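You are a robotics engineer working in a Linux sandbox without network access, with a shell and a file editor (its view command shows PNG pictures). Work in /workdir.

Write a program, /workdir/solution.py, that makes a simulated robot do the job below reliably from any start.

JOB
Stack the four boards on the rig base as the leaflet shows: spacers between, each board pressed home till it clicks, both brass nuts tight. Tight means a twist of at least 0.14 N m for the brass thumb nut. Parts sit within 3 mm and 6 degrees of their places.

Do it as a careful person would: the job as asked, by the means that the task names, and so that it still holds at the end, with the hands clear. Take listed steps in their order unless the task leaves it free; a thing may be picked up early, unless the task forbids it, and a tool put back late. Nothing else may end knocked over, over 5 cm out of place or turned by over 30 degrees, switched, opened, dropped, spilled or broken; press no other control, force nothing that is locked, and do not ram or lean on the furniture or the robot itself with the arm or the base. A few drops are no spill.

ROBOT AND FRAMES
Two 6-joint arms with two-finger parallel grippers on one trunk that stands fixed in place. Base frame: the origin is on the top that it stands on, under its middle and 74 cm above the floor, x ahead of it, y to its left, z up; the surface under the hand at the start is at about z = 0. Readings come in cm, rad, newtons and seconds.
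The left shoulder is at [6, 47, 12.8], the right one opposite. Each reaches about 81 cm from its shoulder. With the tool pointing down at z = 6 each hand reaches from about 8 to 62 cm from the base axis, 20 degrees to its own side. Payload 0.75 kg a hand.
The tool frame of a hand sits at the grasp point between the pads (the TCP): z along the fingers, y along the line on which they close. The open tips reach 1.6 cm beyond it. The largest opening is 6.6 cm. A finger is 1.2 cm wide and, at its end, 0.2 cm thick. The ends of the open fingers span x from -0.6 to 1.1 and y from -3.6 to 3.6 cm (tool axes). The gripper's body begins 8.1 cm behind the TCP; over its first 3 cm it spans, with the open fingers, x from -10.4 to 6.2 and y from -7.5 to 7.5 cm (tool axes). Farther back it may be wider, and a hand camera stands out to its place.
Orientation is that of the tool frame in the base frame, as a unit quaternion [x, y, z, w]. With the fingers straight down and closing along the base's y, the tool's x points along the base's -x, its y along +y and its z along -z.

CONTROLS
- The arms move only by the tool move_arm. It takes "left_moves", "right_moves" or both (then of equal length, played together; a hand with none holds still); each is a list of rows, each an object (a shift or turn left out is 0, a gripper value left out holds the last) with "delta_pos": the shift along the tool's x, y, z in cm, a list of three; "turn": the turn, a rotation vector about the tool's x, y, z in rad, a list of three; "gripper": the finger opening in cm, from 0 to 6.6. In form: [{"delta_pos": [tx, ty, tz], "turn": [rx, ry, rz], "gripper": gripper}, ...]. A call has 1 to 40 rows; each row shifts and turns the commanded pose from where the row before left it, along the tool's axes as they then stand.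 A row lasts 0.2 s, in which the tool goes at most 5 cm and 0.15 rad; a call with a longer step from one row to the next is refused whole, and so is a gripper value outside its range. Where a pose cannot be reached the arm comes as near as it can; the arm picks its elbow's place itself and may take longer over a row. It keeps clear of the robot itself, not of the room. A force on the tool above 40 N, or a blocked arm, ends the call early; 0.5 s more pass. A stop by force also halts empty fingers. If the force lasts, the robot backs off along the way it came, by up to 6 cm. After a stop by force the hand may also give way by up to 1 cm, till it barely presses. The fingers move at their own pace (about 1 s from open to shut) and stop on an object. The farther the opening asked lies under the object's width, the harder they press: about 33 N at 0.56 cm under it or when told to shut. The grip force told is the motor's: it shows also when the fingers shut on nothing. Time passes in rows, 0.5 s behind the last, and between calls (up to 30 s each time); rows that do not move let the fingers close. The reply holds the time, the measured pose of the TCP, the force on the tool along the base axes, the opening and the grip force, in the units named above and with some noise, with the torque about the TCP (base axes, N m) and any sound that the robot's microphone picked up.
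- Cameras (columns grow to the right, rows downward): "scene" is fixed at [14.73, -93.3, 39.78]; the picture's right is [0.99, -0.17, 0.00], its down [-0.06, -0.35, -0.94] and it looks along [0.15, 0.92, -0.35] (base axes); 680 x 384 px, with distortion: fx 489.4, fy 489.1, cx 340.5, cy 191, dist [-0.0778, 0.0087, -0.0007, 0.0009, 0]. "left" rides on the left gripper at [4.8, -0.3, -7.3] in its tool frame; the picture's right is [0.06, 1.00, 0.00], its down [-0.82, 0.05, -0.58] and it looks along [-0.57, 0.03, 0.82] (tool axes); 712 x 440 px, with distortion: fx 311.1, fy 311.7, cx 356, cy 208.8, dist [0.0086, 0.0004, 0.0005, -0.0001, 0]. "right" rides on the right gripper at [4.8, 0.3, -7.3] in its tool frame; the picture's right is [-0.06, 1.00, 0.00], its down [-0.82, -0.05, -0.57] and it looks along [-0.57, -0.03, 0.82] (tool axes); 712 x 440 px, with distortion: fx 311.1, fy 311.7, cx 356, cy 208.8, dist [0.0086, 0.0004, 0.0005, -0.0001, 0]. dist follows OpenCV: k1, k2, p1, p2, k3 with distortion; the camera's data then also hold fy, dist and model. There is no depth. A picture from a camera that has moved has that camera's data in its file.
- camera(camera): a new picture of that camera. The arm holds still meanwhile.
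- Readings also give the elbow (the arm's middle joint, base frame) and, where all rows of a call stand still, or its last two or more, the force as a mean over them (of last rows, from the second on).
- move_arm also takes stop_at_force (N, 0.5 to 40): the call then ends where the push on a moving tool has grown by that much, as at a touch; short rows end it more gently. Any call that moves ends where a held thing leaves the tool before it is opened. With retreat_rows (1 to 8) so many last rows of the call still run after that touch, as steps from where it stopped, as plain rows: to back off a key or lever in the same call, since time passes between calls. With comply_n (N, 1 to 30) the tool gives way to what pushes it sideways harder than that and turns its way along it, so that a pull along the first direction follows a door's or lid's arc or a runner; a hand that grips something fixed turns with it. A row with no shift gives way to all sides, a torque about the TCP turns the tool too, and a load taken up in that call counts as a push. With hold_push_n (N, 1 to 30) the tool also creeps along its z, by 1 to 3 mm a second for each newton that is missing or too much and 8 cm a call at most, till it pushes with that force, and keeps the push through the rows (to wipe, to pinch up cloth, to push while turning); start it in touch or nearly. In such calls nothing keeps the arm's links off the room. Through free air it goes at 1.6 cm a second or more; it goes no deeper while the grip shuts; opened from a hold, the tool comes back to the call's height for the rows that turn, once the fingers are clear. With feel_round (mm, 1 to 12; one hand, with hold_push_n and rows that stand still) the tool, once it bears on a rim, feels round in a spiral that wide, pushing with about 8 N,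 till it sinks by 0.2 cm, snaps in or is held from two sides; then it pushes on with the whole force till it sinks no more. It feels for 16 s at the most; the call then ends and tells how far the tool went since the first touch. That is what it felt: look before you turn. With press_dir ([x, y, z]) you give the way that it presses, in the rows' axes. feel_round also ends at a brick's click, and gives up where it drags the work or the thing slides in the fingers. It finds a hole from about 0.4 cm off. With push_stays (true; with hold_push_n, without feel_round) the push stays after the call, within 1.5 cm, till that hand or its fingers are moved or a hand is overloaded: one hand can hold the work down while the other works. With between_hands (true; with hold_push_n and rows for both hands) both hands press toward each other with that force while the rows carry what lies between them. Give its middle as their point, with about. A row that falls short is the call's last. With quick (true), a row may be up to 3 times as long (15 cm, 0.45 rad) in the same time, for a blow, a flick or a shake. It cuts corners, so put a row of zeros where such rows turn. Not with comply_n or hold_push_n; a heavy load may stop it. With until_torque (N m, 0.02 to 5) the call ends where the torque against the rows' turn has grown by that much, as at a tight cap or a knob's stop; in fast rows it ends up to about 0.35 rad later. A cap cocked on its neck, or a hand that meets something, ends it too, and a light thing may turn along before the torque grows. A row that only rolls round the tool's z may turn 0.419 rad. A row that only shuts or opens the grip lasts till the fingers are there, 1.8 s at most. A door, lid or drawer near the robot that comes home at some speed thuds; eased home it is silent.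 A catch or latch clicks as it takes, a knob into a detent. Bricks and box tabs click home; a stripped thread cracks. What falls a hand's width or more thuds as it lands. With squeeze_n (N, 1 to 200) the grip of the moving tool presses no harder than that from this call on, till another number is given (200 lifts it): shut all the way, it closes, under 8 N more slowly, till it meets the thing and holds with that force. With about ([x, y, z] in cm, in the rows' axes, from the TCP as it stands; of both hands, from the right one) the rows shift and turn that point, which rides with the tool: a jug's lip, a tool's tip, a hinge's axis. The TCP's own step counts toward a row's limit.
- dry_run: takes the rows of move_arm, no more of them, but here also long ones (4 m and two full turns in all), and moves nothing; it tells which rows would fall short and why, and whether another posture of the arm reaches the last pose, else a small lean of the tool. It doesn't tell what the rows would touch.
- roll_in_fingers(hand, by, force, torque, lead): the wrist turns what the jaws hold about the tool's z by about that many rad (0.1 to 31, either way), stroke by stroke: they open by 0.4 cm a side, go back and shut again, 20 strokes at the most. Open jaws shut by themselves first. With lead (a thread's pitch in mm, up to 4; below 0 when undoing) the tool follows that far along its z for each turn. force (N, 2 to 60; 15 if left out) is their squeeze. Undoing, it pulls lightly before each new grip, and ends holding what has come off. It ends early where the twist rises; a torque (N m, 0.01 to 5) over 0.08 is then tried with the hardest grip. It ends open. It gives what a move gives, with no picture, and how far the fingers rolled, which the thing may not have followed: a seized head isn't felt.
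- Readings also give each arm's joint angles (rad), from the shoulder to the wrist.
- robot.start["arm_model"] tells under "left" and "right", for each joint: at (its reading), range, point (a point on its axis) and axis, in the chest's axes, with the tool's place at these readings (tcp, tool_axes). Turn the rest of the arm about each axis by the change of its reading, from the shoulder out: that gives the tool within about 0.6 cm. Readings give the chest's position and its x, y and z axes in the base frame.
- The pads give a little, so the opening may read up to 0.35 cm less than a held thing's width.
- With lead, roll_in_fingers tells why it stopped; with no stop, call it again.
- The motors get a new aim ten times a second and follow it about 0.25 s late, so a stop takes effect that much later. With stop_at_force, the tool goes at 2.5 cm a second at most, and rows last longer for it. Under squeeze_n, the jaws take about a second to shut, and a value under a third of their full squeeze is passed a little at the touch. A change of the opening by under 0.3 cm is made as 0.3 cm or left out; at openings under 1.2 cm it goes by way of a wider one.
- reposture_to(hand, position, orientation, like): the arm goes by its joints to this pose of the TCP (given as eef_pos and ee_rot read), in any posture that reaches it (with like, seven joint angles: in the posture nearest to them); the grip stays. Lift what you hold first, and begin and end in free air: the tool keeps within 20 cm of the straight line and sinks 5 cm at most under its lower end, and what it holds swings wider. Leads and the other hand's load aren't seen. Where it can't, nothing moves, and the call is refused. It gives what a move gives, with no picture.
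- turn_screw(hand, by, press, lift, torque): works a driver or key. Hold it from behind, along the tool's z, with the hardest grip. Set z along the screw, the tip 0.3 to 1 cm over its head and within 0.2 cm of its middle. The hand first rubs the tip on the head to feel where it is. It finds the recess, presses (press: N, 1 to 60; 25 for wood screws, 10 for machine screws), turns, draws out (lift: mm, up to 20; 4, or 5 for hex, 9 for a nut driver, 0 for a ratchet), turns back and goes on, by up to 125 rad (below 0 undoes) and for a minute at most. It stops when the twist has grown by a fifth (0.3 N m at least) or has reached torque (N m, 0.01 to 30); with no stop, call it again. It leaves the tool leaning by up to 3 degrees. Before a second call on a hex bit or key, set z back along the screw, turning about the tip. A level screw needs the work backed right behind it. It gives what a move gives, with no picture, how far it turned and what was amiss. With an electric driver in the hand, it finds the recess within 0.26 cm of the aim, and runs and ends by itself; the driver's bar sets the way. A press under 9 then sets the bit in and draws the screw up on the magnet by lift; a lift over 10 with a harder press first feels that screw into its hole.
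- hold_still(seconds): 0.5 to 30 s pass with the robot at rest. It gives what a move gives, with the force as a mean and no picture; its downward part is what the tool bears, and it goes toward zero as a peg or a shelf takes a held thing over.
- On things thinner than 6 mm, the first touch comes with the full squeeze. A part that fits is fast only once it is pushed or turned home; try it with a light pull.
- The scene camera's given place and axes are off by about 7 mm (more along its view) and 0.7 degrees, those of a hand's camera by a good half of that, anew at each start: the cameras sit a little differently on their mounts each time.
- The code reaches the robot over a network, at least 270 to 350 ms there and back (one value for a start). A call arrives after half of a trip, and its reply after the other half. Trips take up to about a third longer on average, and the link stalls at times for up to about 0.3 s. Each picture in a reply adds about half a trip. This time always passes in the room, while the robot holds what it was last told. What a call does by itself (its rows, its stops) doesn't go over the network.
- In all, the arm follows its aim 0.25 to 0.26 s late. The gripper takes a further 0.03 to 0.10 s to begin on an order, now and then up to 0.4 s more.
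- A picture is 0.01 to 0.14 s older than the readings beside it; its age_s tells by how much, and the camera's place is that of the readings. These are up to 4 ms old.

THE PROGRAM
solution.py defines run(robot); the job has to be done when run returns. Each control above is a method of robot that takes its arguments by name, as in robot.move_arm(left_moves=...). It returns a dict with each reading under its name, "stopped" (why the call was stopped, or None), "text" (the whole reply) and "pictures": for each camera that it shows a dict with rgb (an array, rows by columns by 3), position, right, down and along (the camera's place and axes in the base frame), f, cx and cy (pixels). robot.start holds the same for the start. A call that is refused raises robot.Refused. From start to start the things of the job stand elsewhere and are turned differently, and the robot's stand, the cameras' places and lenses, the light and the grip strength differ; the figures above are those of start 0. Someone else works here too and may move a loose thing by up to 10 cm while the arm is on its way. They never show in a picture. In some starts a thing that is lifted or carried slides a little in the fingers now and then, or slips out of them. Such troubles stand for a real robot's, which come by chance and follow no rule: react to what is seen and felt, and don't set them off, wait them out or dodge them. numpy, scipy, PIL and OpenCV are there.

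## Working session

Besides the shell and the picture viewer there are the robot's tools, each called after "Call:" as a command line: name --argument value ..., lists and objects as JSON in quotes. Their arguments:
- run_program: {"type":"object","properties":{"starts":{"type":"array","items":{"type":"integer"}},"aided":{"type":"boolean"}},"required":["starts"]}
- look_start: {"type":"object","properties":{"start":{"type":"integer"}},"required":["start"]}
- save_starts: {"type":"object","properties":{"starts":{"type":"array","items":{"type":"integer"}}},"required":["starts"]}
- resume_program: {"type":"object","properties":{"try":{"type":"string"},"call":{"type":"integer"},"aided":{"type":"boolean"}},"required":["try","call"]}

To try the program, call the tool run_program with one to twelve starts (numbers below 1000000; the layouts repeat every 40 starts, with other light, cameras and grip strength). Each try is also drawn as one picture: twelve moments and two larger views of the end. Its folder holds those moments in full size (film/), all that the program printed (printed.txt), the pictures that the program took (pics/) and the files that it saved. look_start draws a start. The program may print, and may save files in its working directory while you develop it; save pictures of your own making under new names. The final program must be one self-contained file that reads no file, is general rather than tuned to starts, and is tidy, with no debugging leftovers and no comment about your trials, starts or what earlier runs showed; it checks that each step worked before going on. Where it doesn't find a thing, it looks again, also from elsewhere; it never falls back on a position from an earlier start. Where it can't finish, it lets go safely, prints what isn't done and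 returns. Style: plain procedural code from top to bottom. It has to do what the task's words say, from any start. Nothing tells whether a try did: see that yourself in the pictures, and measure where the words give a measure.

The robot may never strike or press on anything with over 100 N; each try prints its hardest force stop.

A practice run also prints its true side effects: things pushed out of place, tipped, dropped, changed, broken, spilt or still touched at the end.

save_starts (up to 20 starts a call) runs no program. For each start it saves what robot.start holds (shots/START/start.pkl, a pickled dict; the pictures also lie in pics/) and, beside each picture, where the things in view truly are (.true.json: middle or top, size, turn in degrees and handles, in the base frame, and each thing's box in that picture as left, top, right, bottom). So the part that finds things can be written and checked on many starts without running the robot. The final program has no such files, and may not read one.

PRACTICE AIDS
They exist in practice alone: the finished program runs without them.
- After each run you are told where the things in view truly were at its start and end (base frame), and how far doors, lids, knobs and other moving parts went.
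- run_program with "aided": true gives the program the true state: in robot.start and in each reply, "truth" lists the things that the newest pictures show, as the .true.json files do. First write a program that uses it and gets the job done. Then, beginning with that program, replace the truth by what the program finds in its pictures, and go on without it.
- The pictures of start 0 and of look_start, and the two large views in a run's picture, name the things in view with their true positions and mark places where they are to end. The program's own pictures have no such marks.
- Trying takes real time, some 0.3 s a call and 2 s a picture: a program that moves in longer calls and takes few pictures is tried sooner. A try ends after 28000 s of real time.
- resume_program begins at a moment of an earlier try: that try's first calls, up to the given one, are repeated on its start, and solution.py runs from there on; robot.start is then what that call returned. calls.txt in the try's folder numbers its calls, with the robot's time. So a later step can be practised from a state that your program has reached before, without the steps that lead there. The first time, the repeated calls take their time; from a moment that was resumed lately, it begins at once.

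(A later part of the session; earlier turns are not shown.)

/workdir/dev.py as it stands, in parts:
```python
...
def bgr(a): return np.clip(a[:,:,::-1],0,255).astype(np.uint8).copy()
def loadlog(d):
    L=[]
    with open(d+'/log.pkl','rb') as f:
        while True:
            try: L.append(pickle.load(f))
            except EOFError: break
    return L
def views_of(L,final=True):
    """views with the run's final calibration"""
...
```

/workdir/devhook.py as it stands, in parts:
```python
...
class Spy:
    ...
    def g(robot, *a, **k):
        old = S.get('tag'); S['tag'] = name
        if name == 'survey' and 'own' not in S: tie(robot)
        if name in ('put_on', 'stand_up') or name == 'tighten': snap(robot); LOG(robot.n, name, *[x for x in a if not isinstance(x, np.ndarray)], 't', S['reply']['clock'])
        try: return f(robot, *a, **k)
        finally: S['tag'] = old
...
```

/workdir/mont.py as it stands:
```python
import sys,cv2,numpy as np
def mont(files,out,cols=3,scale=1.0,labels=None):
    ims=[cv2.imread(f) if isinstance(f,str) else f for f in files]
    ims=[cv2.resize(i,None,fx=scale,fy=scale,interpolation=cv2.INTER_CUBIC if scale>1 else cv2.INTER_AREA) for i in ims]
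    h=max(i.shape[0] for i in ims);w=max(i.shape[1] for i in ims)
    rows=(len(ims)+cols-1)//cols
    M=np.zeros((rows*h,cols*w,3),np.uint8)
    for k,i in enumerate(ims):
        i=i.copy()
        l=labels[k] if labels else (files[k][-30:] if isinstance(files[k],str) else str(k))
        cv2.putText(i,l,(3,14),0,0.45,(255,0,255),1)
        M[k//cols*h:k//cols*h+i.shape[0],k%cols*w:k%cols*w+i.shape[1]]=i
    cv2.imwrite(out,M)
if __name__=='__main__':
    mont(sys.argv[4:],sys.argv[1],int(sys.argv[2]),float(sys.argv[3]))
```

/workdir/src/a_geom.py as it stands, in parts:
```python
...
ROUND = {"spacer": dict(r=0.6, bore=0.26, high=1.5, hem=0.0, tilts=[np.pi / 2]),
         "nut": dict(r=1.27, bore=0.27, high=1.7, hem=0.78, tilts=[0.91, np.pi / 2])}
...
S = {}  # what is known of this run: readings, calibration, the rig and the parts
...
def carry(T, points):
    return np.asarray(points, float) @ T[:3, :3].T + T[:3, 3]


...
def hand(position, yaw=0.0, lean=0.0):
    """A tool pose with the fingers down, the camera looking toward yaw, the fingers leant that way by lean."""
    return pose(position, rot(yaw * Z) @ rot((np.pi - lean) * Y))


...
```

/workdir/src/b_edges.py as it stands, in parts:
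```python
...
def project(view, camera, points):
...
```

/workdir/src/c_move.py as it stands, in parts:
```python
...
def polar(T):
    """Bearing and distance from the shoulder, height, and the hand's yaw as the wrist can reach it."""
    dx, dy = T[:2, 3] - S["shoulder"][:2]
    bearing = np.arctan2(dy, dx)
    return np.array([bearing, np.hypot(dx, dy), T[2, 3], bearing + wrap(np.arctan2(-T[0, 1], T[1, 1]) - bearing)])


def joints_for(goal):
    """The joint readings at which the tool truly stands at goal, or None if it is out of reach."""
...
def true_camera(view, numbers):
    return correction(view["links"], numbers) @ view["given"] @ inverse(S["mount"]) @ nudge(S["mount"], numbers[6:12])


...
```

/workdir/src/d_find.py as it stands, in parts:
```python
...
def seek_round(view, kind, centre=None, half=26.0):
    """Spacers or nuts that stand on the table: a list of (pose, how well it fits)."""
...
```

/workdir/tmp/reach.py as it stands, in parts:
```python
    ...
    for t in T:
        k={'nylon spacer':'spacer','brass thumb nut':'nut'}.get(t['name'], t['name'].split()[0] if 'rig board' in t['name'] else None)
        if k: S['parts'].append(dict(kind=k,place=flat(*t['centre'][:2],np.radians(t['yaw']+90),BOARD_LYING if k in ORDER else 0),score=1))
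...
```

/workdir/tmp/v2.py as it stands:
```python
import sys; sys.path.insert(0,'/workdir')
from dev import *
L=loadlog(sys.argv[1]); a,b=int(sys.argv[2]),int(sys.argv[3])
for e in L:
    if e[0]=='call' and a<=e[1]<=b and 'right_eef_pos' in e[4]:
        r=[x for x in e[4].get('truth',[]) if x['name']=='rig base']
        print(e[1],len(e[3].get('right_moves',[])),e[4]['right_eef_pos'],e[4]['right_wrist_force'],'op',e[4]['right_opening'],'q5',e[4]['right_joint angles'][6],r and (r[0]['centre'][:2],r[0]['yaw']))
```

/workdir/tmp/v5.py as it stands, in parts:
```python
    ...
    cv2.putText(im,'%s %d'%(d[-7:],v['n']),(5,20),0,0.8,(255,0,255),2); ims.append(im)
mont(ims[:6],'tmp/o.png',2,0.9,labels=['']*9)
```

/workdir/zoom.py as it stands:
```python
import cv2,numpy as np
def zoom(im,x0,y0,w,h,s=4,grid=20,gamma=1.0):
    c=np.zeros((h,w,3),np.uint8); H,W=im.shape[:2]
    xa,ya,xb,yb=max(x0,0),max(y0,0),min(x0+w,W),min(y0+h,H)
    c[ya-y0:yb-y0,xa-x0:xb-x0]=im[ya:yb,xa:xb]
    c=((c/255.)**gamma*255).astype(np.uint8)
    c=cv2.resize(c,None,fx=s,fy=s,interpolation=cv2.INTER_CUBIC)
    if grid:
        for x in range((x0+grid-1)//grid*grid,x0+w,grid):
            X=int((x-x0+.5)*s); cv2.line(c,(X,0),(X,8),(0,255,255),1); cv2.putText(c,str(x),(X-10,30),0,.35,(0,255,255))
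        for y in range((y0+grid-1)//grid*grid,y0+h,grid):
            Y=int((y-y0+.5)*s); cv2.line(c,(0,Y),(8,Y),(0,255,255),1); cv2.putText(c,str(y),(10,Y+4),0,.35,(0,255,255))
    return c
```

```bash
cd /workdir; for s in 2 18 30 11 32 21; do echo "== $s"; grep -E "known|dropped|fallen|stand_up|spacer |Error|Failed|end |seated|PUT|!" runs/020_start$s/trace.txt | sed 's/nylon/sp/g; s/brass/nut/g; s/  */ /g' | cut -c1-170; done
```

```text
== 2
known [8, 2, 1, 1, 1, 1]
46 put_on spacer 1 t 101.0
 ! 60 move_arm None stopped in row 1 (right hand): the force on the tool changed by as much as was asked; the commanded pose now l 1.02
 61 seated [ 0.3 -0.7 -5.7 -0.3 0. -0. ] F [1.4, 0.5, 3.0] Tz 0.05
 65 spacer 12
77 dropped spacer [('sp', [16.8, -10.3, 0.6], 178.0, 90)]
 77 fallen 0.71 [ 16.81 -10.36 0.56] [-1. 0.05 0. ]
77 stand_up spacer t 167.7
 79 fallen 0.66 [ 16.6 -10.07 0.56] [0.01 1. 0. ]
94 dropped spacer [('sp', [16.9, -10.6, 0.8], -91.0, 180)]
 94 fallen 0.26 [11.93 -6.61 0.56] [0.8 0.6 0. ]
106 dropped nut [('sp', [16.9, -10.6, 0.8], -91.0, 180), ('nut', [22.4, -23.5, 1.2], -93.0, 90)]
 106 fallen 0.71 [ 22.09 -23.54 1.18] [ 1. -0.07 0. ]
106 stand_up nut t 221.4
 108 fallen 0.42 [ 22.37 -23.45 1.18] [-0.92 0.38 0. ]
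110 dropped nut [('sp', [16.9, -10.6, 0.8], -91.0, 180), ('nut', [22.4, -23.5, 1.2], -93.0, 90)]
 110 fallen 0.63 [ 22.1 -23.58 1.18] [ 1. -0.05 0. ]
110 stand_up nut t 229.5
 112 fallen 0.50 [ 22.23 -23.53 1.18] [ 1. -0.08 -0. ]
114 dropped nut [('sp', [16.9, -10.6, 0.8], -91.0, 180), ('nut', [22.4, -23.5, 1.2], -93.0, 90)]
 114 fallen 0.66 [ 22.12 -23.54 1.18] [ 1. -0.03 0. ]
114 stand_up nut t 237.3
 116 fallen 0.46 [ 22.14 -23.54 1.21] [ 0.77 -0.17 0.61]
128 dropped spacer [('nut', [22.4, -23.5, 1.2], -93.0, 90)]
 128 fallen 0.29 [12.19 -6.52 0.56] [0.75 0.66 0. ]
146 dropped nut [('nut', [21.0, -18.0, 1.0], 119.0, 52), ('nut', [22.4, -23.5, 1.2], -93.0, 90)]
 146 fallen 1.00 [ 20.95 -18.25 1.21] [ 0.37 -0.7 0.61]
146 stand_up nut t 302.4
 148 fallen 0.88 [ 20.94 -18.26 1.21] [ 0.4 -0.68 0.61]
161 dropped nut [('nut', [22.4, -23.5, 1.2], -93.0, 90)]
 161 fallen 0.47 [ 22.42 -23.59 1.18] [-0.8 0.6 -0. ]
end 161
== 18
known [8, 2, 1, 1, 1, 1]
31 put_on spacer 1 t 68.0
 78 seated [-0.7 -0.7 -1.4 0.2 -0.4 -0.3] F [-0.2, 0.2, 2.9] Tz -0.03
 82 spacer 12
97 dropped spacer [('sp', [36.5, -53.3, 0.6], -75.0, 90)]
 97 fallen 0.76 [ 36.61 -53.05 0.56] [0.97 0.26 0. ]
97 stand_up spacer t 200.9
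 99 fallen 0.76 [ 36.57 -53.04 0.56] [0.97 0.26 0. ]
118 dropped spacer [('sp', [36.7, -53.4, 0.8], -123.0, 180)]
 118 fallen None None None
130 dropped nut [('sp', [36.7, -53.4, 0.8], -123.0, 180), ('nut', [22.0, -29.0, 1.0], -95.0, 52)]
 130 fallen 0.79 [ 21.7 -28.78 1.21] [-0.78 0.11 0.61]
130 stand_up nut t 263.2
 132 fallen 0.81 [ 21.65 -28.84 1.21] [-0.79 0.07 0.61]
134 dropped nut [('sp', [36.7, -53.4, 0.8], -123.0, 180), ('nut', [22.0, -29.0, 1.0], -95.0, 52)]
 134 fallen 0.88 [ 21.7 -28.8 1.21] [-0.79 0. 0.61]
134 stand_up nut t 272.6
 136 fallen 0.83 [ 21.64 -28.85 1.21] [-0.79 0.04 0.61]
138 dropped nut [('sp', [36.7, -53.4, 0.8], -123.0, 180), ('nut', [22.0, -29.0, 1.0], -95.0, 52)]
 138 fallen 1.00 [ 21.69 -28.79 1.21] [-0.78 0.11 0.61]
138 stand_up nut t 282.0
 140 fallen 0.90 [ 21.65 -28.82 1.21] [-0.79 0.05 0.61]
152 dropped spacer [('sp', [38.6, -50.7, 0.6], -40.0, 90), ('nut', [22.0, -29.0, 1.0], -95.0, 52)]
 152 fallen 0.71 [ 38.68 -50.42 0.56] [0.67 0.75 0. ]
152 stand_up spacer t 315.5
 154 fallen 0.84 [ 38.64 -50.36 0.56] [0.64 0.77 0. ]
170 dropped spacer [('nut', [22.0, -29.0, 1.0], -95.0, 52)]
 170 fallen None None None
188 dropped nut [('nut', [16.8, -25.6, 1.0], -71.0, 52), ('nut', [22.0, -29.0, 1.0], -95.0, 52)]
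 188 fallen 0.96 [ 21.71 -28.82 1.21] [-0.79 0.02 0.61]
188 stand_up nut t 391.1
 190 fallen 0.83 [ 21.66 -28.8 1.21] [-0.79 0.05 0.61]
192 dropped nut [('nut', [16.8, -25.6, 1.0], -71.0, 52), ('nut', [22.0, -29.0, 1.0], -95.0, 52)]
 192 fallen 0.98 [ 21.7 -28.84 1.21] [-0.79 0.05 0.61]
192 stand_up nut t 401.0
 194 fallen 0.83 [ 21.65 -28.82 1.21] [-0.79 0.05 0.61]
196 dropped nut [('nut', [16.8, -25.6, 1.0], -71.0, 52), ('nut', [22.0, -29.0, 1.0], -95.0, 52)]
 196 fallen 0.88 [ 21.68 -28.75 1.21] [-0.78 -0.12 0.61]
196 stand_up nut t 411.2
 198 fallen 0.92 [ 21.65 -28.83 1.21] [-0.79 0.04 0.61]
end 198
== 30
known [7, 2, 1, 1, 1, 1]
60 put_on spacer 1 t 139.3
 74 seated [-0. -0.7 -1.4 0.3 -0.2 0.3] F [-0.6, 0.7, 3.4] Tz -0.05
 78 spacer 12
90 dropped spacer [('sp', [14.2, -5.3, 0.6], -127.0, 90)]
 90 fallen 0.95 [13.41 -5.04 0.56] [-0.82 0.58 0. ]
90 stand_up spacer t 195.7
 92 fallen 0.50 [13.51 -4.88 0.56] [-0.76 0.65 0. ]
94 dropped spacer [('sp', [14.2, -5.3, 0.6], -127.0, 90)]
 94 fallen 0.92 [13.43 -5.02 0.56] [ 0.83 -0.56 -0. ]
94 stand_up spacer t 202.7
 96 fallen 0.92 [13.38 -5.07 0.56] [-0.8 0.6 0. ]
113 dropped spacer [('sp', [14.2, -5.3, 0.6], -127.0, 90)]
 113 fallen 0.95 [13.4 -5. 0.56] [ 0.85 -0.53 -0. ]
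113 stand_up spacer t 232.3
 115 fallen 0.79 [13.41 -5.08 0.56] [-0.8 0.61 0. ]
142 dropped nut [('sp', [14.2, -5.3, 0.6], -127.0, 90), ('nut', [16.7, -24.9, 1.2], -155.0, 90)]
 142 fallen 0.54 [ 15.3 -25.32 1.21] [-0.21 0.76 0.61]
154 dropped spacer [('sp', [14.9, -13.1, 0.6], -47.0, 90), ('sp', [14.2, -5.3, 0.6], -127.0, 90), ('nut', [16.7, -24.9, 1.2], -155.0, 90)]
 154 fallen 0.97 [ 14.19 -12.89 0.56] [0.73 0.68 0. ]
154 stand_up spacer t 311.3
 156 fallen 0.39 [ 14.23 -12.56 0.56] [-0.7 0.71 0. ]
158 dropped spacer [('sp', [14.9, -13.1, 0.6], -47.0, 90), ('sp', [14.2, -5.3, 0.6], -127.0, 90), ('nut', [16.7, -24.9, 1.2], -155.0, 90)]
 158 fallen 0.92 [ 14.24 -12.84 0.56] [0.72 0.69 0. ]
158 stand_up spacer t 317.9
 160 fallen 0.61 [ 14.15 -12.87 0.56] [0.66 0.75 0. ]
173 dropped spacer [('sp', [14.2, -5.3, 0.6], -127.0, 90), ('nut', [16.7, -24.9, 1.2], -155.0, 90)]
 173 fallen 0.58 [13.45 -5.09 0.56] [-0.84 0.55 -0. ]
173 stand_up spacer t 346.0
 175 fallen 0.47 [13.42 -4.92 0.56] [-0.84 0.55 0. ]
199 dropped nut [('sp', [14.2, -5.3, 0.6], -127.0, 90), ('nut', [17.2, -17.1, 1.0], 26.0, 52), ('nut', [16.7, -24.9, 1.2], -155.0, 90)]
 199 fallen 0.45 [ 3.81 -5.08 1.21] [-0.77 0.17 0.61]
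end 199
== 11
known [8, 2, 1, 1, 1, 1]
45 put_on spacer 1 t 96.5
 60 seated [-0.7 -0.2 0.6 0. -0.2 0.2] F [0.9, -0.6, 4.5] Tz -0.1
 64 spacer 12
78 dropped spacer [('sp', [25.5, -8.8, 0.6], 0.0, 90)]
 78 fallen 0.61 [24.57 -8.33 0.56] [ 0.06 1. -0. ]
78 stand_up spacer t 155.1
 80 fallen 0.71 [24.54 -8.13 0.56] [ 0. 1. -0.]
92 dropped spacer [('sp', [25.7, -8.8, 0.8], 44.0, 180)]
 92 fallen 0.34 [18.71 -3.62 0.56] [-1. 0.03 0. ]
104 dropped nut [('sp', [25.7, -8.8, 0.8], 44.0, 180), ('nut', [23.2, -17.3, 1.0], -102.0, 52)]
 104 fallen 0.96 [ 22.06 -16.97 1.21] [-0.74 -0.26 0.61]
104 stand_up nut t 204.4
 106 fallen 0.81 [ 22.03 -16.99 1.21] [-0.75 -0.25 0.61]
118 dropped nut [('sp', [25.7, -8.8, 0.8], 44.0, 180)]
 118 fallen 0.55 [31.47 -6.52 1.21] [0.2 0.76 0.61]
118 stand_up nut t 237.7
 120 fallen None None None
122 dropped nut [('sp', [25.7, -8.8, 0.8], 44.0, 180)]
 122 fallen 0.47 [32.64 -7.15 1.18] [-0.64 0.77 -0. ]
136 dropped spacer []
 136 fallen 0.55 [20.16 4.76 0.56] [ 1. 0.02 -0. ]
136 stand_up spacer t 274.6
 138 fallen 0.24 [23.05 4.46 0.56] [0.38 0.92 0. ]
140 dropped spacer []
 140 fallen 0.44 [32.06 5.11 0.56] [ 0.47 0.88 -0. ]
152 dropped nut [('nut', [22.6, -16.2, 1.0], -58.0, 52)]
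 152 fallen 1.00 [ 21.85 -15.98 1.21] [ 0.42 -0.67 0.61]
152 stand_up nut t 307.6
 154 fallen 0.75 [ 21.86 -16.02 1.21] [ 0.44 -0.66 0.61]
156 dropped nut [('nut', [22.6, -16.2, 1.0], -58.0, 52)]
 156 fallen 1.00 [ 21.86 -15.99 1.21] [ 0.43 -0.66 0.61]
156 stand_up nut t 314.9
 158 fallen 0.79 [ 21.85 -16.03 1.21] [ 0.42 -0.67 0.61]
160 dropped nut [('nut', [22.6, -16.2, 1.0], -58.0, 52)]
 160 fallen 0.98 [ 21.84 -16. 1.21] [ 0.41 -0.67 0.61]
160 stand_up nut t 322.4
 162 fallen 0.79 [ 21.85 -16.04 1.21] [ 0.43 -0.66 0.61]
end 162
== 32
known [7, 2, 1, 1, 1, 1]
60 put_on spacer 1 t 135.5
 137 seated [-0. -0.1 -1.6 0.1 -0.1 -0.1] F [-1.0, -1.8, 3.0] Tz 0.01
 141 spacer 11
154 dropped spacer [('sp', [22.2, -25.6, 0.6], 4.0, 90)]
 154 fallen 0.83 [ 22.37 -25.17 0.56] [-0.2 0.98 0. ]
154 stand_up spacer t 303.2
 156 fallen 0.76 [ 22.34 -25.18 0.56] [-0.08 1. 0. ]
158 dropped spacer [('sp', [22.2, -25.6, 0.6], 4.0, 90)]
 158 fallen 0.89 [ 22.36 -25.15 0.56] [-0.16 0.99 0. ]
158 stand_up spacer t 310.0
 160 fallen 0.79 [ 22.34 -25.18 0.56] [-0.08 1. 0. ]
162 dropped spacer [('sp', [22.2, -25.6, 0.6], 4.0, 90)]
 162 fallen 0.74 [ 22.37 -25.18 0.56] [-0.03 1. 0. ]
162 stand_up spacer t 316.9
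 164 fallen 0.76 [ 22.31 -25.18 0.56] [-0.1 0.99 0. ]
197 dropped nut [('sp', [22.2, -25.6, 0.6], 4.0, 90), ('nut', [16.8, -10.2, 1.2], -66.0, 90)]
 197 fallen 0.53 [ 16.96 -10.55 1.18] [0.89 0.46 0. ]
209 dropped spacer [('sp', [17.9, -15.8, 0.6], -73.0, 90), ('sp', [22.2, -25.6, 0.6], 4.0, 90), ('nut', [16.8, -10.2, 1.2], -66.0, 90)]
 209 fallen 0.92 [ 17.92 -15.45 0.56] [ 0.95 0.3 -0. ]
209 stand_up spacer t 408.2
 211 fallen 0.61 [ 18.02 -15.47 0.56] [0.95 0.31 0. ]
213 dropped spacer [('sp', [17.9, -15.8, 0.6], -73.0, 90), ('sp', [22.2, -25.6, 0.6], 4.0, 90), ('nut', [16.8, -10.2, 1.2], -66.0, 90)]
 213 fallen 0.95 [ 17.91 -15.49 0.56] [ 0.95 0.31 -0. ]
213 stand_up spacer t 414.8
 215 fallen 0.68 [ 18. -15.46 0.56] [0.95 0.32 0. ]
217 dropped spacer [('sp', [17.9, -15.8, 0.6], -73.0, 90), ('sp', [22.2, -25.6, 0.6], 4.0, 90), ('nut', [16.8, -10.2, 1.2], -66.0, 90)]
 217 fallen 0.95 [ 17.92 -15.47 0.56] [ 0.95 0.31 -0. ]
217 stand_up spacer t 421.4
 219 fallen 0.74 [ 18.03 -15.44 0.56] [0.96 0.29 0. ]
243 dropped nut [('sp', [17.9, -15.8, 0.6], -73.0, 90), ('sp', [22.2, -25.6, 0.6], 4.0, 90), ('nut', [15.2, -15.7, 1.0], -141.0, 52), ('nut', [16.8, -10.2, 1.2], -66.0, 9
 243 fallen 0.92 [ 15.4 -15.57 1.21] [ 0.52 -0.6 0.61]
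243 stand_up nut t 471.0
 245 fallen 0.88 [ 15.4 -15.6 1.21] [ 0.51 -0.6 0.61]
259 dropped nut [('sp', [18.1, -15.8, 0.6], -75.0, 90), ('sp', [22.2, -25.6, 0.6], 4.0, 90), ('nut', [16.8, -10.2, 1.2], -66.0, 90)]
 259 fallen 0.71 [ 16.78 -10.88 1.18] [0.98 0.18 0. ]
259 stand_up nut t 502.6
 261 fallen 0.47 [ 16.92 -10.71 1.18] [ 0.9 0.44 -0. ]
263 dropped nut [('sp', [18.1, -15.8, 0.6], -75.0, 90), ('sp', [22.2, -25.6, 0.6], 4.0, 90), ('nut', [16.8, -10.2, 1.2], -66.0, 90)]
 263 fallen 0.71 [ 16.86 -10.85 1.18] [ 0.96 0.27 -0. ]
263 stand_up nut t 511.0
 265 fallen 0.50 [ 17. -10.68 1.18] [ 0.9 0.44 -0. ]
end 265
== 21
known [8, 2, 1, 1, 1, 1]
29 put_on spacer 1 t 63.7
 45 seated [-0.3 -0.4 0.4 -0.3 0. 0.1] F [2.2, 1.5, 2.9] Tz -0.11
 49 spacer 12
73 dropped spacer [('sp', [15.5, -11.4, 0.6], 106.0, 90)]
 73 fallen 0.55 [ 15.92 -10.75 0.56] [-0.21 0.98 -0. ]
73 stand_up spacer t 137.6
 75 fallen 0.55 [ 16.03 -10.49 0.56] [ 0.98 0.19 -0. ]
85 dropped spacer [('sp', [15.4, -10.9, 0.6], 9.0, 90)]
 85 fallen 0.63 [ 16.07 -10.25 0.56] [ 0.98 0.2 -0. ]
85 stand_up spacer t 160.3
 87 fallen 0.42 [ 15.73 -10.15 0.56] [-0.2 0.98 0. ]
89 dropped spacer [('sp', [15.4, -10.9, 0.6], 9.0, 90)]
 89 fallen 0.66 [ 16.04 -10.19 0.56] [0.98 0.21 0. ]
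89 stand_up spacer t 166.3
 91 fallen 0.44 [15.71 -9.94 0.56] [ 1. -0.09 0. ]
103 dropped nut [('sp', [15.4, -10.9, 0.6], 9.0, 90), ('nut', [23.7, -21.5, 1.0], -157.0, 52)]
 103 fallen 0.98 [ 23.97 -20.88 1.21] [-0.75 -0.24 0.61]
103 stand_up nut t 193.6
 105 fallen 0.85 [ 23.95 -20.87 1.21] [-0.73 -0.29 0.61]
107 dropped nut [('sp', [15.4, -10.9, 0.6], 9.0, 90), ('nut', [23.7, -21.5, 1.0], -157.0, 52)]
 107 fallen 0.98 [ 23.98 -20.86 1.21] [-0.72 -0.31 0.61]
107 stand_up nut t 201.2
 109 fallen 0.88 [ 23.93 -20.89 1.21] [-0.73 -0.31 0.61]
111 dropped nut [('sp', [15.4, -10.9, 0.6], 9.0, 90), ('nut', [23.7, -21.5, 1.0], -157.0, 52)]
 111 fallen 1.00 [ 23.99 -20.84 1.21] [-0.72 -0.33 0.61]
111 stand_up nut t 208.9
 113 fallen 0.81 [ 23.97 -20.89 1.21] [-0.72 -0.33 0.61]
126 dropped spacer [('sp', [14.4, -21.5, 0.6], 78.0, 90), ('sp', [15.4, -10.9, 0.6], 9.0, 90), ('nut', [23.7, -21.5, 1.0], -157.0, 52)]
 126 fallen 0.97 [ 14.93 -20.83 0.56] [ 0.99 -0.16 -0. ]
126 stand_up spacer t 240.9
 128 fallen 0.94 [ 14.93 -20.84 0.56] [-0.98 0.2 0. ]
141 dropped spacer [('sp', [15.4, -10.9, 0.6], 9.0, 90), ('nut', [23.7, -21.5, 1.0], -157.0, 52)]
 141 fallen 0.76 [ 16.05 -10.02 0.56] [0.99 0.12 0. ]
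141 stand_up spacer t 271.8
 143 fallen 0.42 [15.74 -9.92 0.56] [-0.15 0.99 -0. ]
145 dropped spacer [('sp', [15.4, -10.9, 0.6], 9.0, 90), ('nut', [23.7, -21.5, 1.0], -157.0, 52)]
 145 fallen 0.69 [ 15.87 -10.17 0.56] [-0.07 1. -0. ]
145 stand_up spacer t 279.7
 147 fallen 0.34 [15.67 -9.81 0.56] [-0.22 0.97 0. ]
159 dropped nut [('sp', [15.4, -10.9, 0.6], 9.0, 90), ('nut', [20.6, -17.4, 1.0], 28.0, 52)]
 159 fallen 0.98 [ 20.83 -16.55 1.21] [-0.69 0.39 0.61]
159 stand_up nut t 310.3
 161 fallen 0.88 [ 20.82 -16.57 1.21] [-0.69 0.38 0.61]
176 dropped nut [('sp', [15.4, -10.9, 0.6], 9.0, 90)]
 176 fallen 0.66 [35.41 -9.1 1.21] [0.19 0.77 0.61]
176 stand_up nut t 345.5
 178 fallen None None None
180 dropped nut [('sp', [15.4, -10.9, 0.6], 9.0, 90)]
 180 fallen 0.53 [33.69 -8.84 1.18] [-0.84 0.55 -0. ]
end 180
```

```bash
cd /workdir && cat > tmp/missed.py <<'E'
import sys; sys.path.insert(0,'/workdir')
from dev import *
ims=[]
for d in sys.argv[1:]:
    L=loadlog(d); V=views_of(L,final=False)
    st=[e for e in L if e[0]=='state'][0]; S.update(st[2])
    T={}
    for e in L:
        if e[0]=='call' and e[1]<=st[1]:
            for t in e[4].get('truth') or []:
                if t['name'] in ('nylon spacer','brass thumb nut'): T[tuple(t['centre'])]=t
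    own=S.get('own',np.eye(4)); P=S['parts']; num=S['numbers']
    print(d,len(T),'own',own[:2,3],'extra',[p['place'][:2,3] for p in P if p['kind'] in ROUND and min(np.linalg.norm(carry(own,c)[:2]-p['place'][:2,3]) for c in T)>1.2])
    for c,t in T.items():
        p=carry(own,c)
        if min(np.linalg.norm(p[:2]-q['place'][:2,3]) for q in P)>1.2:
            print(' missed',t['name'],c)
            for v in V:
                if v['n']>st[1]: break
                v['camera']=true_camera(v,num); u=project(v,v['camera'],p)
                if 5<u[0]<707 and 5<u[1]<435 and v['clear'][int(u[1]),int(u[0])]:
                    ray=p-v['camera'][:3,3]; f=[(x[0][:2,3],round(x[1],2)) for x in seek_round(v,'spacer' if 'spacer' in t['name'] else 'nut') if np.linalg.norm(x[0][:2,3]-p[:2])<1.5]
                    z=zoom(bgr(v['rgb']),int(u[0])-20,int(u[1])-20,40,40,4,0); cv2.putText(z,'%d %.0f %s'%(v['n'],np.degrees(np.arccos(-ray[2]/np.linalg.norm(ray))),f and f[0][1]),(2,14),0,.45,(255,0,255),1); ims.append(z)
ims=ims[:24]
mont(ims,'tmp/o.png',8,1,labels=[' ']*99)
E
python3 tmp/missed.py runs/020_start30 runs/020_start32; python3 tmp/v2.py runs/020_start32 60 137 | awk '{print $1,$2,$3,$4,$5,$10}' | tr '\n' ';' | cut -c1-2500
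```

```text
runs/020_start30 10 own [0. 0.] extra []
 missed nylon spacer (13.6, -36.1, 0.8)
runs/020_start32 10 own [0. 0.] extra []
 missed nylon spacer (9.1, -31.5, 0.8)
61 17 [19.92, -39.88, 6.68] 2.46;63 3 [17.64, -40.72, 3.88] 2.46;64 2 [17.62, -40.65, 3.5] 2.46;65 4 [17.6, -40.65, 3.49] 2.46;66 3 [17.58, -40.66, 3.48] 2.46;67 1 [17.52, -40.7, 3.41] 0.0;68 1 [17.49, -40.67, 3.4] 2.51;69 4 [17.67, -40.54, 6.18] 2.51;70 8 [19.83, -39.94, 6.89] 2.51;72 3 [17.55, -40.54, 3.79] 2.51;73 2 [17.61, -40.53, 3.44] 2.51;74 3 [17.6, -40.54, 3.43] 2.51;75 3 [17.58, -40.55, 3.42] 2.51;76 1 [17.55, -40.61, 3.38] 0.0;77 1 [17.52, -40.64, 3.37] 2.51;78 4 [17.81, -40.49, 6.14] 2.51;79 8 [19.86, -39.9, 6.84] 2.51;81 3 [17.57, -40.6, 3.72] 2.51;82 2 [17.66, -40.58, 3.53] 2.51;83 4 [17.65, -40.59, 3.52] 2.51;84 3 [17.63, -40.61, 3.51] 2.51;85 1 [17.64, -40.58, 3.43] 0.0;86 1 [17.6, -40.64, 3.4] 2.51;87 4 [17.83, -40.63, 6.07] 2.51;88 8 [19.88, -40.0, 6.66] 2.51;90 3 [17.59, -40.56, 3.74] 2.51;91 2 [17.56, -40.59, 3.53] 2.51;92 4 [17.53, -40.62, 3.51] 2.51;93 3 [17.52, -40.63, 3.51] 2.51;94 1 [17.51, -40.64, 3.5] 0.0;95 1 [17.51, -40.67, 3.51] 2.51;96 4 [17.63, -40.51, 6.32] 2.51;97 8 [19.92, -39.93, 6.79] 2.51;99 3 [17.65, -40.56, 3.78] 2.51;100 2 [17.64, -40.65, 3.48] 2.51;101 4 [17.63, -40.66, 3.47] 2.51;102 3 [17.62, -40.67, 3.46] 2.51;103 1 [17.61, -40.66, 3.41] 0.0;104 1 [17.56, -40.69, 3.41] 2.51;105 4 [17.79, -40.6, 6.03] 2.51;106 8 [19.98, -39.87, 6.93] 2.51;108 3 [17.67, -40.73, 3.64] 2.51;109 2 [17.64, -40.67, 3.51] 2.51;110 4 [17.63, -40.68, 3.5] 2.51;111 3 [17.61, -40.68, 3.49] 2.51;112 1 [17.56, -40.69, 3.49] 0.0;113 1 [17.54, -40.7, 3.48] 2.51;114 4 [17.72, -40.61, 6.2] 2.51;115 8 [19.93, -39.89, 6.78] 2.51;117 3 [17.59, -40.53, 3.79] 2.51;118 2 [17.67, -40.66, 3.38] 2.51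;119 3 [17.66, -40.67, 3.37] 2.51;120 3 [17.64, -40.68, 3.36] 2.51;121 1 [17.69, -40.68, 3.32] 0.0;122 1 [17.65, -40.7, 3.32] 2.51;123 4 [17.91, -40.56, 6.04] 2.51;124 9 [20.42, -39.7, 6.91] 2.51;126 3 [17.67, -40.52, 3.77] 2.51;127 2 [17.75, -40.61, 3.42] 2.51;128 4 [17.71, -40.56, 1.8] 2.51;129 1 [17.69, -40.57, 1.78] 1.08;130 4 [17.73, -40.55, 4.37] 1.08;131 18 [31.22, -12.98, 11.87] 1.08;133 2 [30.97, -13.02, 11.77] 1.08;134 2 [30.91, -13.05, 11.73] 1.08;135 2 [30.9, -13.07, 11.48] 1.08;136 5 [30.86, -13.12, 10.37] 1.08;137 6 [30.88, -13.06, 3.68] 1.08;
```

View /workdir/tmp/o.png

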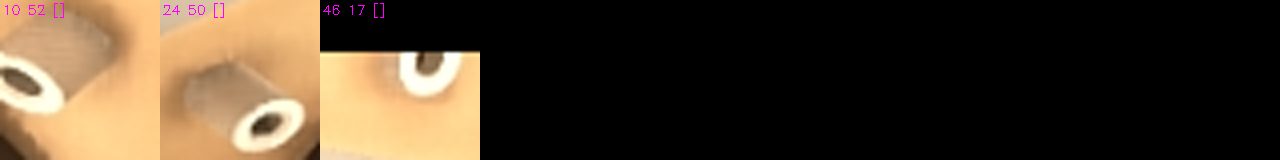

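```bash
cd /workdir && cat > tmp/t31.py <<'E'
import sys; sys.path.insert(0,'/workdir')
from dev import *
def trace(*a): pass
import dev; dev.trace=trace
ims=[]
for s,ns in [(2,(106,108,79,146)),(30,(90,92,142,156,199)),(32,(197,259,261,156)),(21,(73,75,87,176)),(11,(136,))]:
    L=loadlog('runs/020_start%d'%s); V=views_of(L,final=False); calls={e[1]:e for e in L if e[0]=='call'}
    for v in V:
        if v['n'] in ns:
            S.update(v['S']); own=S.get('own',np.eye(4))
            T=[t for t in calls[v['n']][4]['truth'] if 8<t.get('tilt',0)<170 and ('spacer' in t['name'] or 'brass' in t['name'])]
            c=v['camera'][:3,3]; g=v['tool'][:3,3]
            if not T: continue
            t=min(T,key=lambda t:np.linalg.norm(carry(own,t['centre'])[:2]-g[:2])); u=project(v,v['camera'],carry(own,t['centre']))
            w=100 if c[2]<20 else 60
            z=cv2.resize(zoom(bgr(v['rgb']),int(u[0])-w//2,int(u[1])-w//2,w,w,3,0),(210,210)); cv2.putText(z,'%d:%d %s'%(s,v['n'],t['tilt']),(2,14),0,.45,(255,0,255),1); ims.append(z)
mont(ims,'tmp/o.png',6,1,labels=[' ']*99)
S.update(V[-1]['S'])
for d in (18,24,30,36,42,48,54):
    print(d,[ (yo,[l for l in (-0.6,-0.45,-0.3,0.3,0.45,0.6,0.75) if joints_for(hand([*(S['shoulder'][:2]+d*np.array([.8,.6])),4],0.64+yo,l)) is None]) for yo in (0,0.8,1.57,2.4,3.1)])
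E
python3 tmp/t31.py
```

```text
18 [(0, [0.75]), (0.8, []), (1.57, []), (2.4, []), (3.1, [-0.3, 0.3, 0.45, 0.6, 0.75])]
24 [(0, []), (0.8, []), (1.57, []), (2.4, []), (3.1, [-0.3, 0.3, 0.45, 0.6, 0.75])]
30 [(0, []), (0.8, []), (1.57, []), (2.4, []), (3.1, [-0.45, -0.3, 0.3, 0.45, 0.6, 0.75])]
36 [(0, []), (0.8, []), (1.57, []), (2.4, []), (3.1, [-0.45, -0.3, 0.3, 0.45, 0.6, 0.75])]
42 [(0, []), (0.8, []), (1.57, []), (2.4, []), (3.1, [-0.45, -0.3, 0.3, 0.45, 0.6, 0.75])]
48 [(0, []), (0.8, []), (1.57, []), (2.4, []), (3.1, [-0.45, -0.3, 0.3, 0.45, 0.6, 0.75])]
54 [(0, [-0.6, -0.45, -0.3]), (0.8, [-0.6, -0.45]), (1.57, []), (2.4, [0.45, 0.6, 0.75]), (3.1, [-0.6, -0.45, -0.3, 0.3, 0.45, 0.6, 0.75])]
```

View /workdir/tmp/o.png

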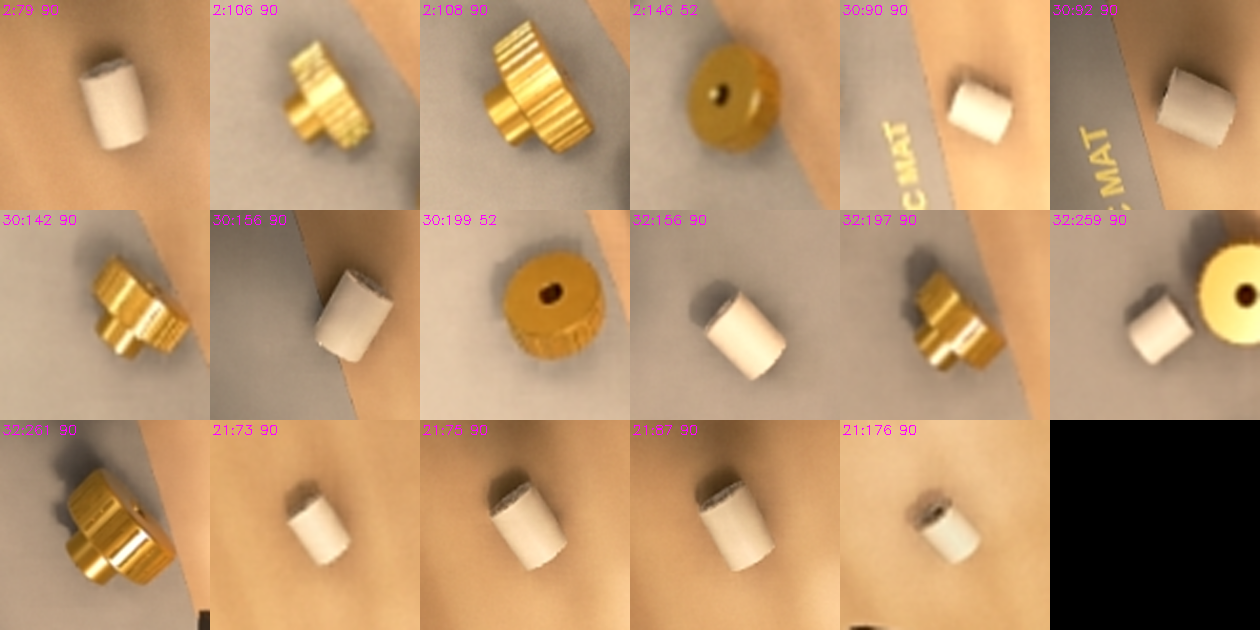

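```bash
cd /workdir; wc -l src/*.py devhook.py mk.sh; cat mk.sh; cat src/a_geom.py
```

```text
  137 src/a_geom.py
  139 src/b_edges.py
  356 src/c_move.py
  133 src/d_find.py
  226 src/e_job.py
  234 src/f_run.py
   68 devhook.py
    3 mk.sh
 1296 total
#!/bin/bash
# mk.sh exp.py : build solution.py = src + dev hooks + experiment
cat /workdir/src/*.py /workdir/devhook.py $1 > /workdir/solution.py; python3 -c "import ast;ast.parse(open('/workdir/solution.py').read())"
"""Stack four boards with spacers on the rig base and tighten the two brass nuts (right arm, hand camera).

Lengths are in cm. Poses are 4 x 4 matrices. A "read" pose is what the motors report; a "true" pose is
that reading corrected by the calibration, which the program fits to its pictures of the rig.
"""
import cv2
import numpy as np
from scipy.optimize import least_squares
from scipy.spatial.transform import Rotation

# The parts. Their own x points from the short header to the long one, y along the board, z up.
ORDER = ["green", "red", "blue", "white"]
PLATE_HALF, PLATE_TOP = (4.6, 6.9), 1.2
RIG_HALF, RIG_TOP = (3.4, 5.8), 1.96
SCREW_AT, SCREW_R = (2.945, 5.345, 2.03), 0.226
HOLE_X, HOLE_Y, HOLE_R, RING_R = -0.6, 4.2, 0.285, 0.525
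ROD_TOP, THREAD_TOP = 9.6, 9.05
BOARD_HALF, BOARD_THICK, BOARD_LYING, HEADER_HIGH = (2.8, 5.0), 0.16, 1.26, 1.05
# Radius, bore, height, the height of the widest part's lower edge, and the tilts at which a fallen one can rest.
ROUND = {"spacer": dict(r=0.6, bore=0.26, high=1.5, hem=0.0, tilts=[np.pi / 2]),
         "nut": dict(r=1.27, bore=0.27, high=1.7, hem=0.78, tilts=[0.91, np.pi / 2])}
LEVEL = ROUND["spacer"]["high"] + BOARD_THICK

# The hand and the arm.
TIP, OPEN = 1.6, 6.6
FINGER = np.array([[0.92, 0, 1.53], [0.92, 0.16, 1.53], [-0.09, 0, 1.53], [2.23, 3.52, -5.5], [-2.9, 0.7, -5.5]])  # its hull
SAFE = 14.0  # at this height the hand and its load clear the rods
JOINTS = [0, 1, 3, 4, 5, 6]
FRICTION = np.array([5, 10, 8, 2, 3, 5]) / 1000  # how far each joint trails its command, in rad
# How large the calibration's numbers may be: joint offsets, the camera's shift and turn on its mount, joint sag.
NUMBER_SPREAD = np.r_[1e-6, 0.012, 0.012, [0.035] * 3, [0.4] * 3, [0.008] * 3, 1e-6, 0.005, 0.005, 0.04, 0.03, 1e-6]
X, Y, Z = np.eye(3)
# Places on the table at which the camera is aimed when it seeks things.
TABLE = [np.array([x, y, 0.0]) for x, y in [(24, -34), (24, -8), (17, -28), (15, -8), (33, -4), (33, -36), (41, -6), (41, -36),
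                                            (20, -44), (32, -54), (24, 8), (14, 6), (36, 6), (10, -22), (44, -50), (20, -56)]]

# Turning a nut: the hand's height, how much lower it aims in order to hold the rig down, and the wrist's swing each way.
NUT_GRIP_HEIGHT, NUT_PUSH, SWING = 10.95, 0.7, 2.85
SNUG, TIGHT = 0.09, 0.17  # twists in N m beyond the wrist's friction

S = {}  # what is known of this run: readings, calibration, the rig and the parts


class Failed(Exception):
    """A step that could not be done."""


class Lost(Exception):
    """The part that the hand held has left it."""


# ---------------------------------------------------------------- poses

def rot(vector):
    return cv2.Rodrigues(np.array(vector, float))[0]


def rotvec(matrix):
    skew = np.array([matrix[2, 1] - matrix[1, 2], matrix[0, 2] - matrix[2, 0], matrix[1, 0] - matrix[0, 1]]) / 2
    sine, cosine = np.linalg.norm(skew), (np.trace(matrix) - 1) / 2
    if cosine < -0.99:
        return cv2.Rodrigues(np.ascontiguousarray(matrix))[0].ravel()
    return skew * (np.arctan2(sine, cosine) / sine if sine > 1e-12 else 1.0)


def pose(position=(0, 0, 0), axes=np.eye(3)):
    result = np.eye(4)
    result[:3, :3], result[:3, 3] = axes, position
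    return result


def inverse(T):
    return pose(-T[:3, :3].T @ T[:3, 3], T[:3, :3].T)


def carry(T, points):
    return np.asarray(points, float) @ T[:3, :3].T + T[:3, 3]


def nudge(T, step):
    """T shifted by step[:3] and turned about its own origin by step[3:], both along the outer axes."""
    return pose(T[:3, 3] + step[:3], rot(step[3:]) @ T[:3, :3])


def gap(goal, T):
    """The step by which nudge takes T to goal."""
    return np.r_[goal[:3, 3] - T[:3, 3], rotvec(goal[:3, :3] @ T[:3, :3].T)]


def lifted(T, height):
    return pose(T[:3, 3] + height * Z, T[:3, :3])


def flat(x, y, yaw, z=0.0):
    return pose([x, y, z], rot(yaw * Z))


def yaw_of(T):
    return np.arctan2(T[1, 0], T[0, 0])


def wrap(angle):
    return (angle + np.pi) % (2 * np.pi) - np.pi


def hand(position, yaw=0.0, lean=0.0):
    """A tool pose with the fingers down, the camera looking toward yaw, the fingers leant that way by lean."""
    return pose(position, rot(yaw * Z) @ rot((np.pi - lean) * Y))


# ---------------------------------------------------------------- the arm's model

def chain(q):
    """The joints' axes and points, and the read tool pose, at the six joint angles q."""
    model, T, axes, points = S["arm"], S["chest"], [], []
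    for j, angle in zip(JOINTS, q):
        axis, point = np.array(model["axis"][j]) / np.linalg.norm(model["axis"][j]), np.array(model["point"][j])
        axes.append(T[:3, :3] @ axis)
        points.append(carry(T, point))
        turn = rot(axis * (angle - model["at"][j]))
        T = T @ pose(point - turn @ point, turn)
    u, _, vt = np.linalg.svd(np.array(model["tool_axes"]).T)
    return np.array(axes), np.array(points), T @ pose(model["tcp"], u @ vt)


def jacobian(q):
    axes, points, tool = chain(q)
    return np.vstack([np.cross(axes, tool[:3, 3] - points).T, axes.T])


def link_data(q):
    """The joints' axes and points, and a measure of the torque that the arm's weight puts on each."""
    axes, points, tool = chain(q)
    masses = [(points[2], 0.7, 2), (points[3], 0.6, 3), (carry(tool, [-0.7, 0, -12]), 1.0, 6)]
    load = [sum(mass * np.cross(place - points[j], -Z) @ axes[j] for place, mass, joints in masses if j < joints)
            for j in range(6)]
    return axes, points, np.array(load) / 50
```

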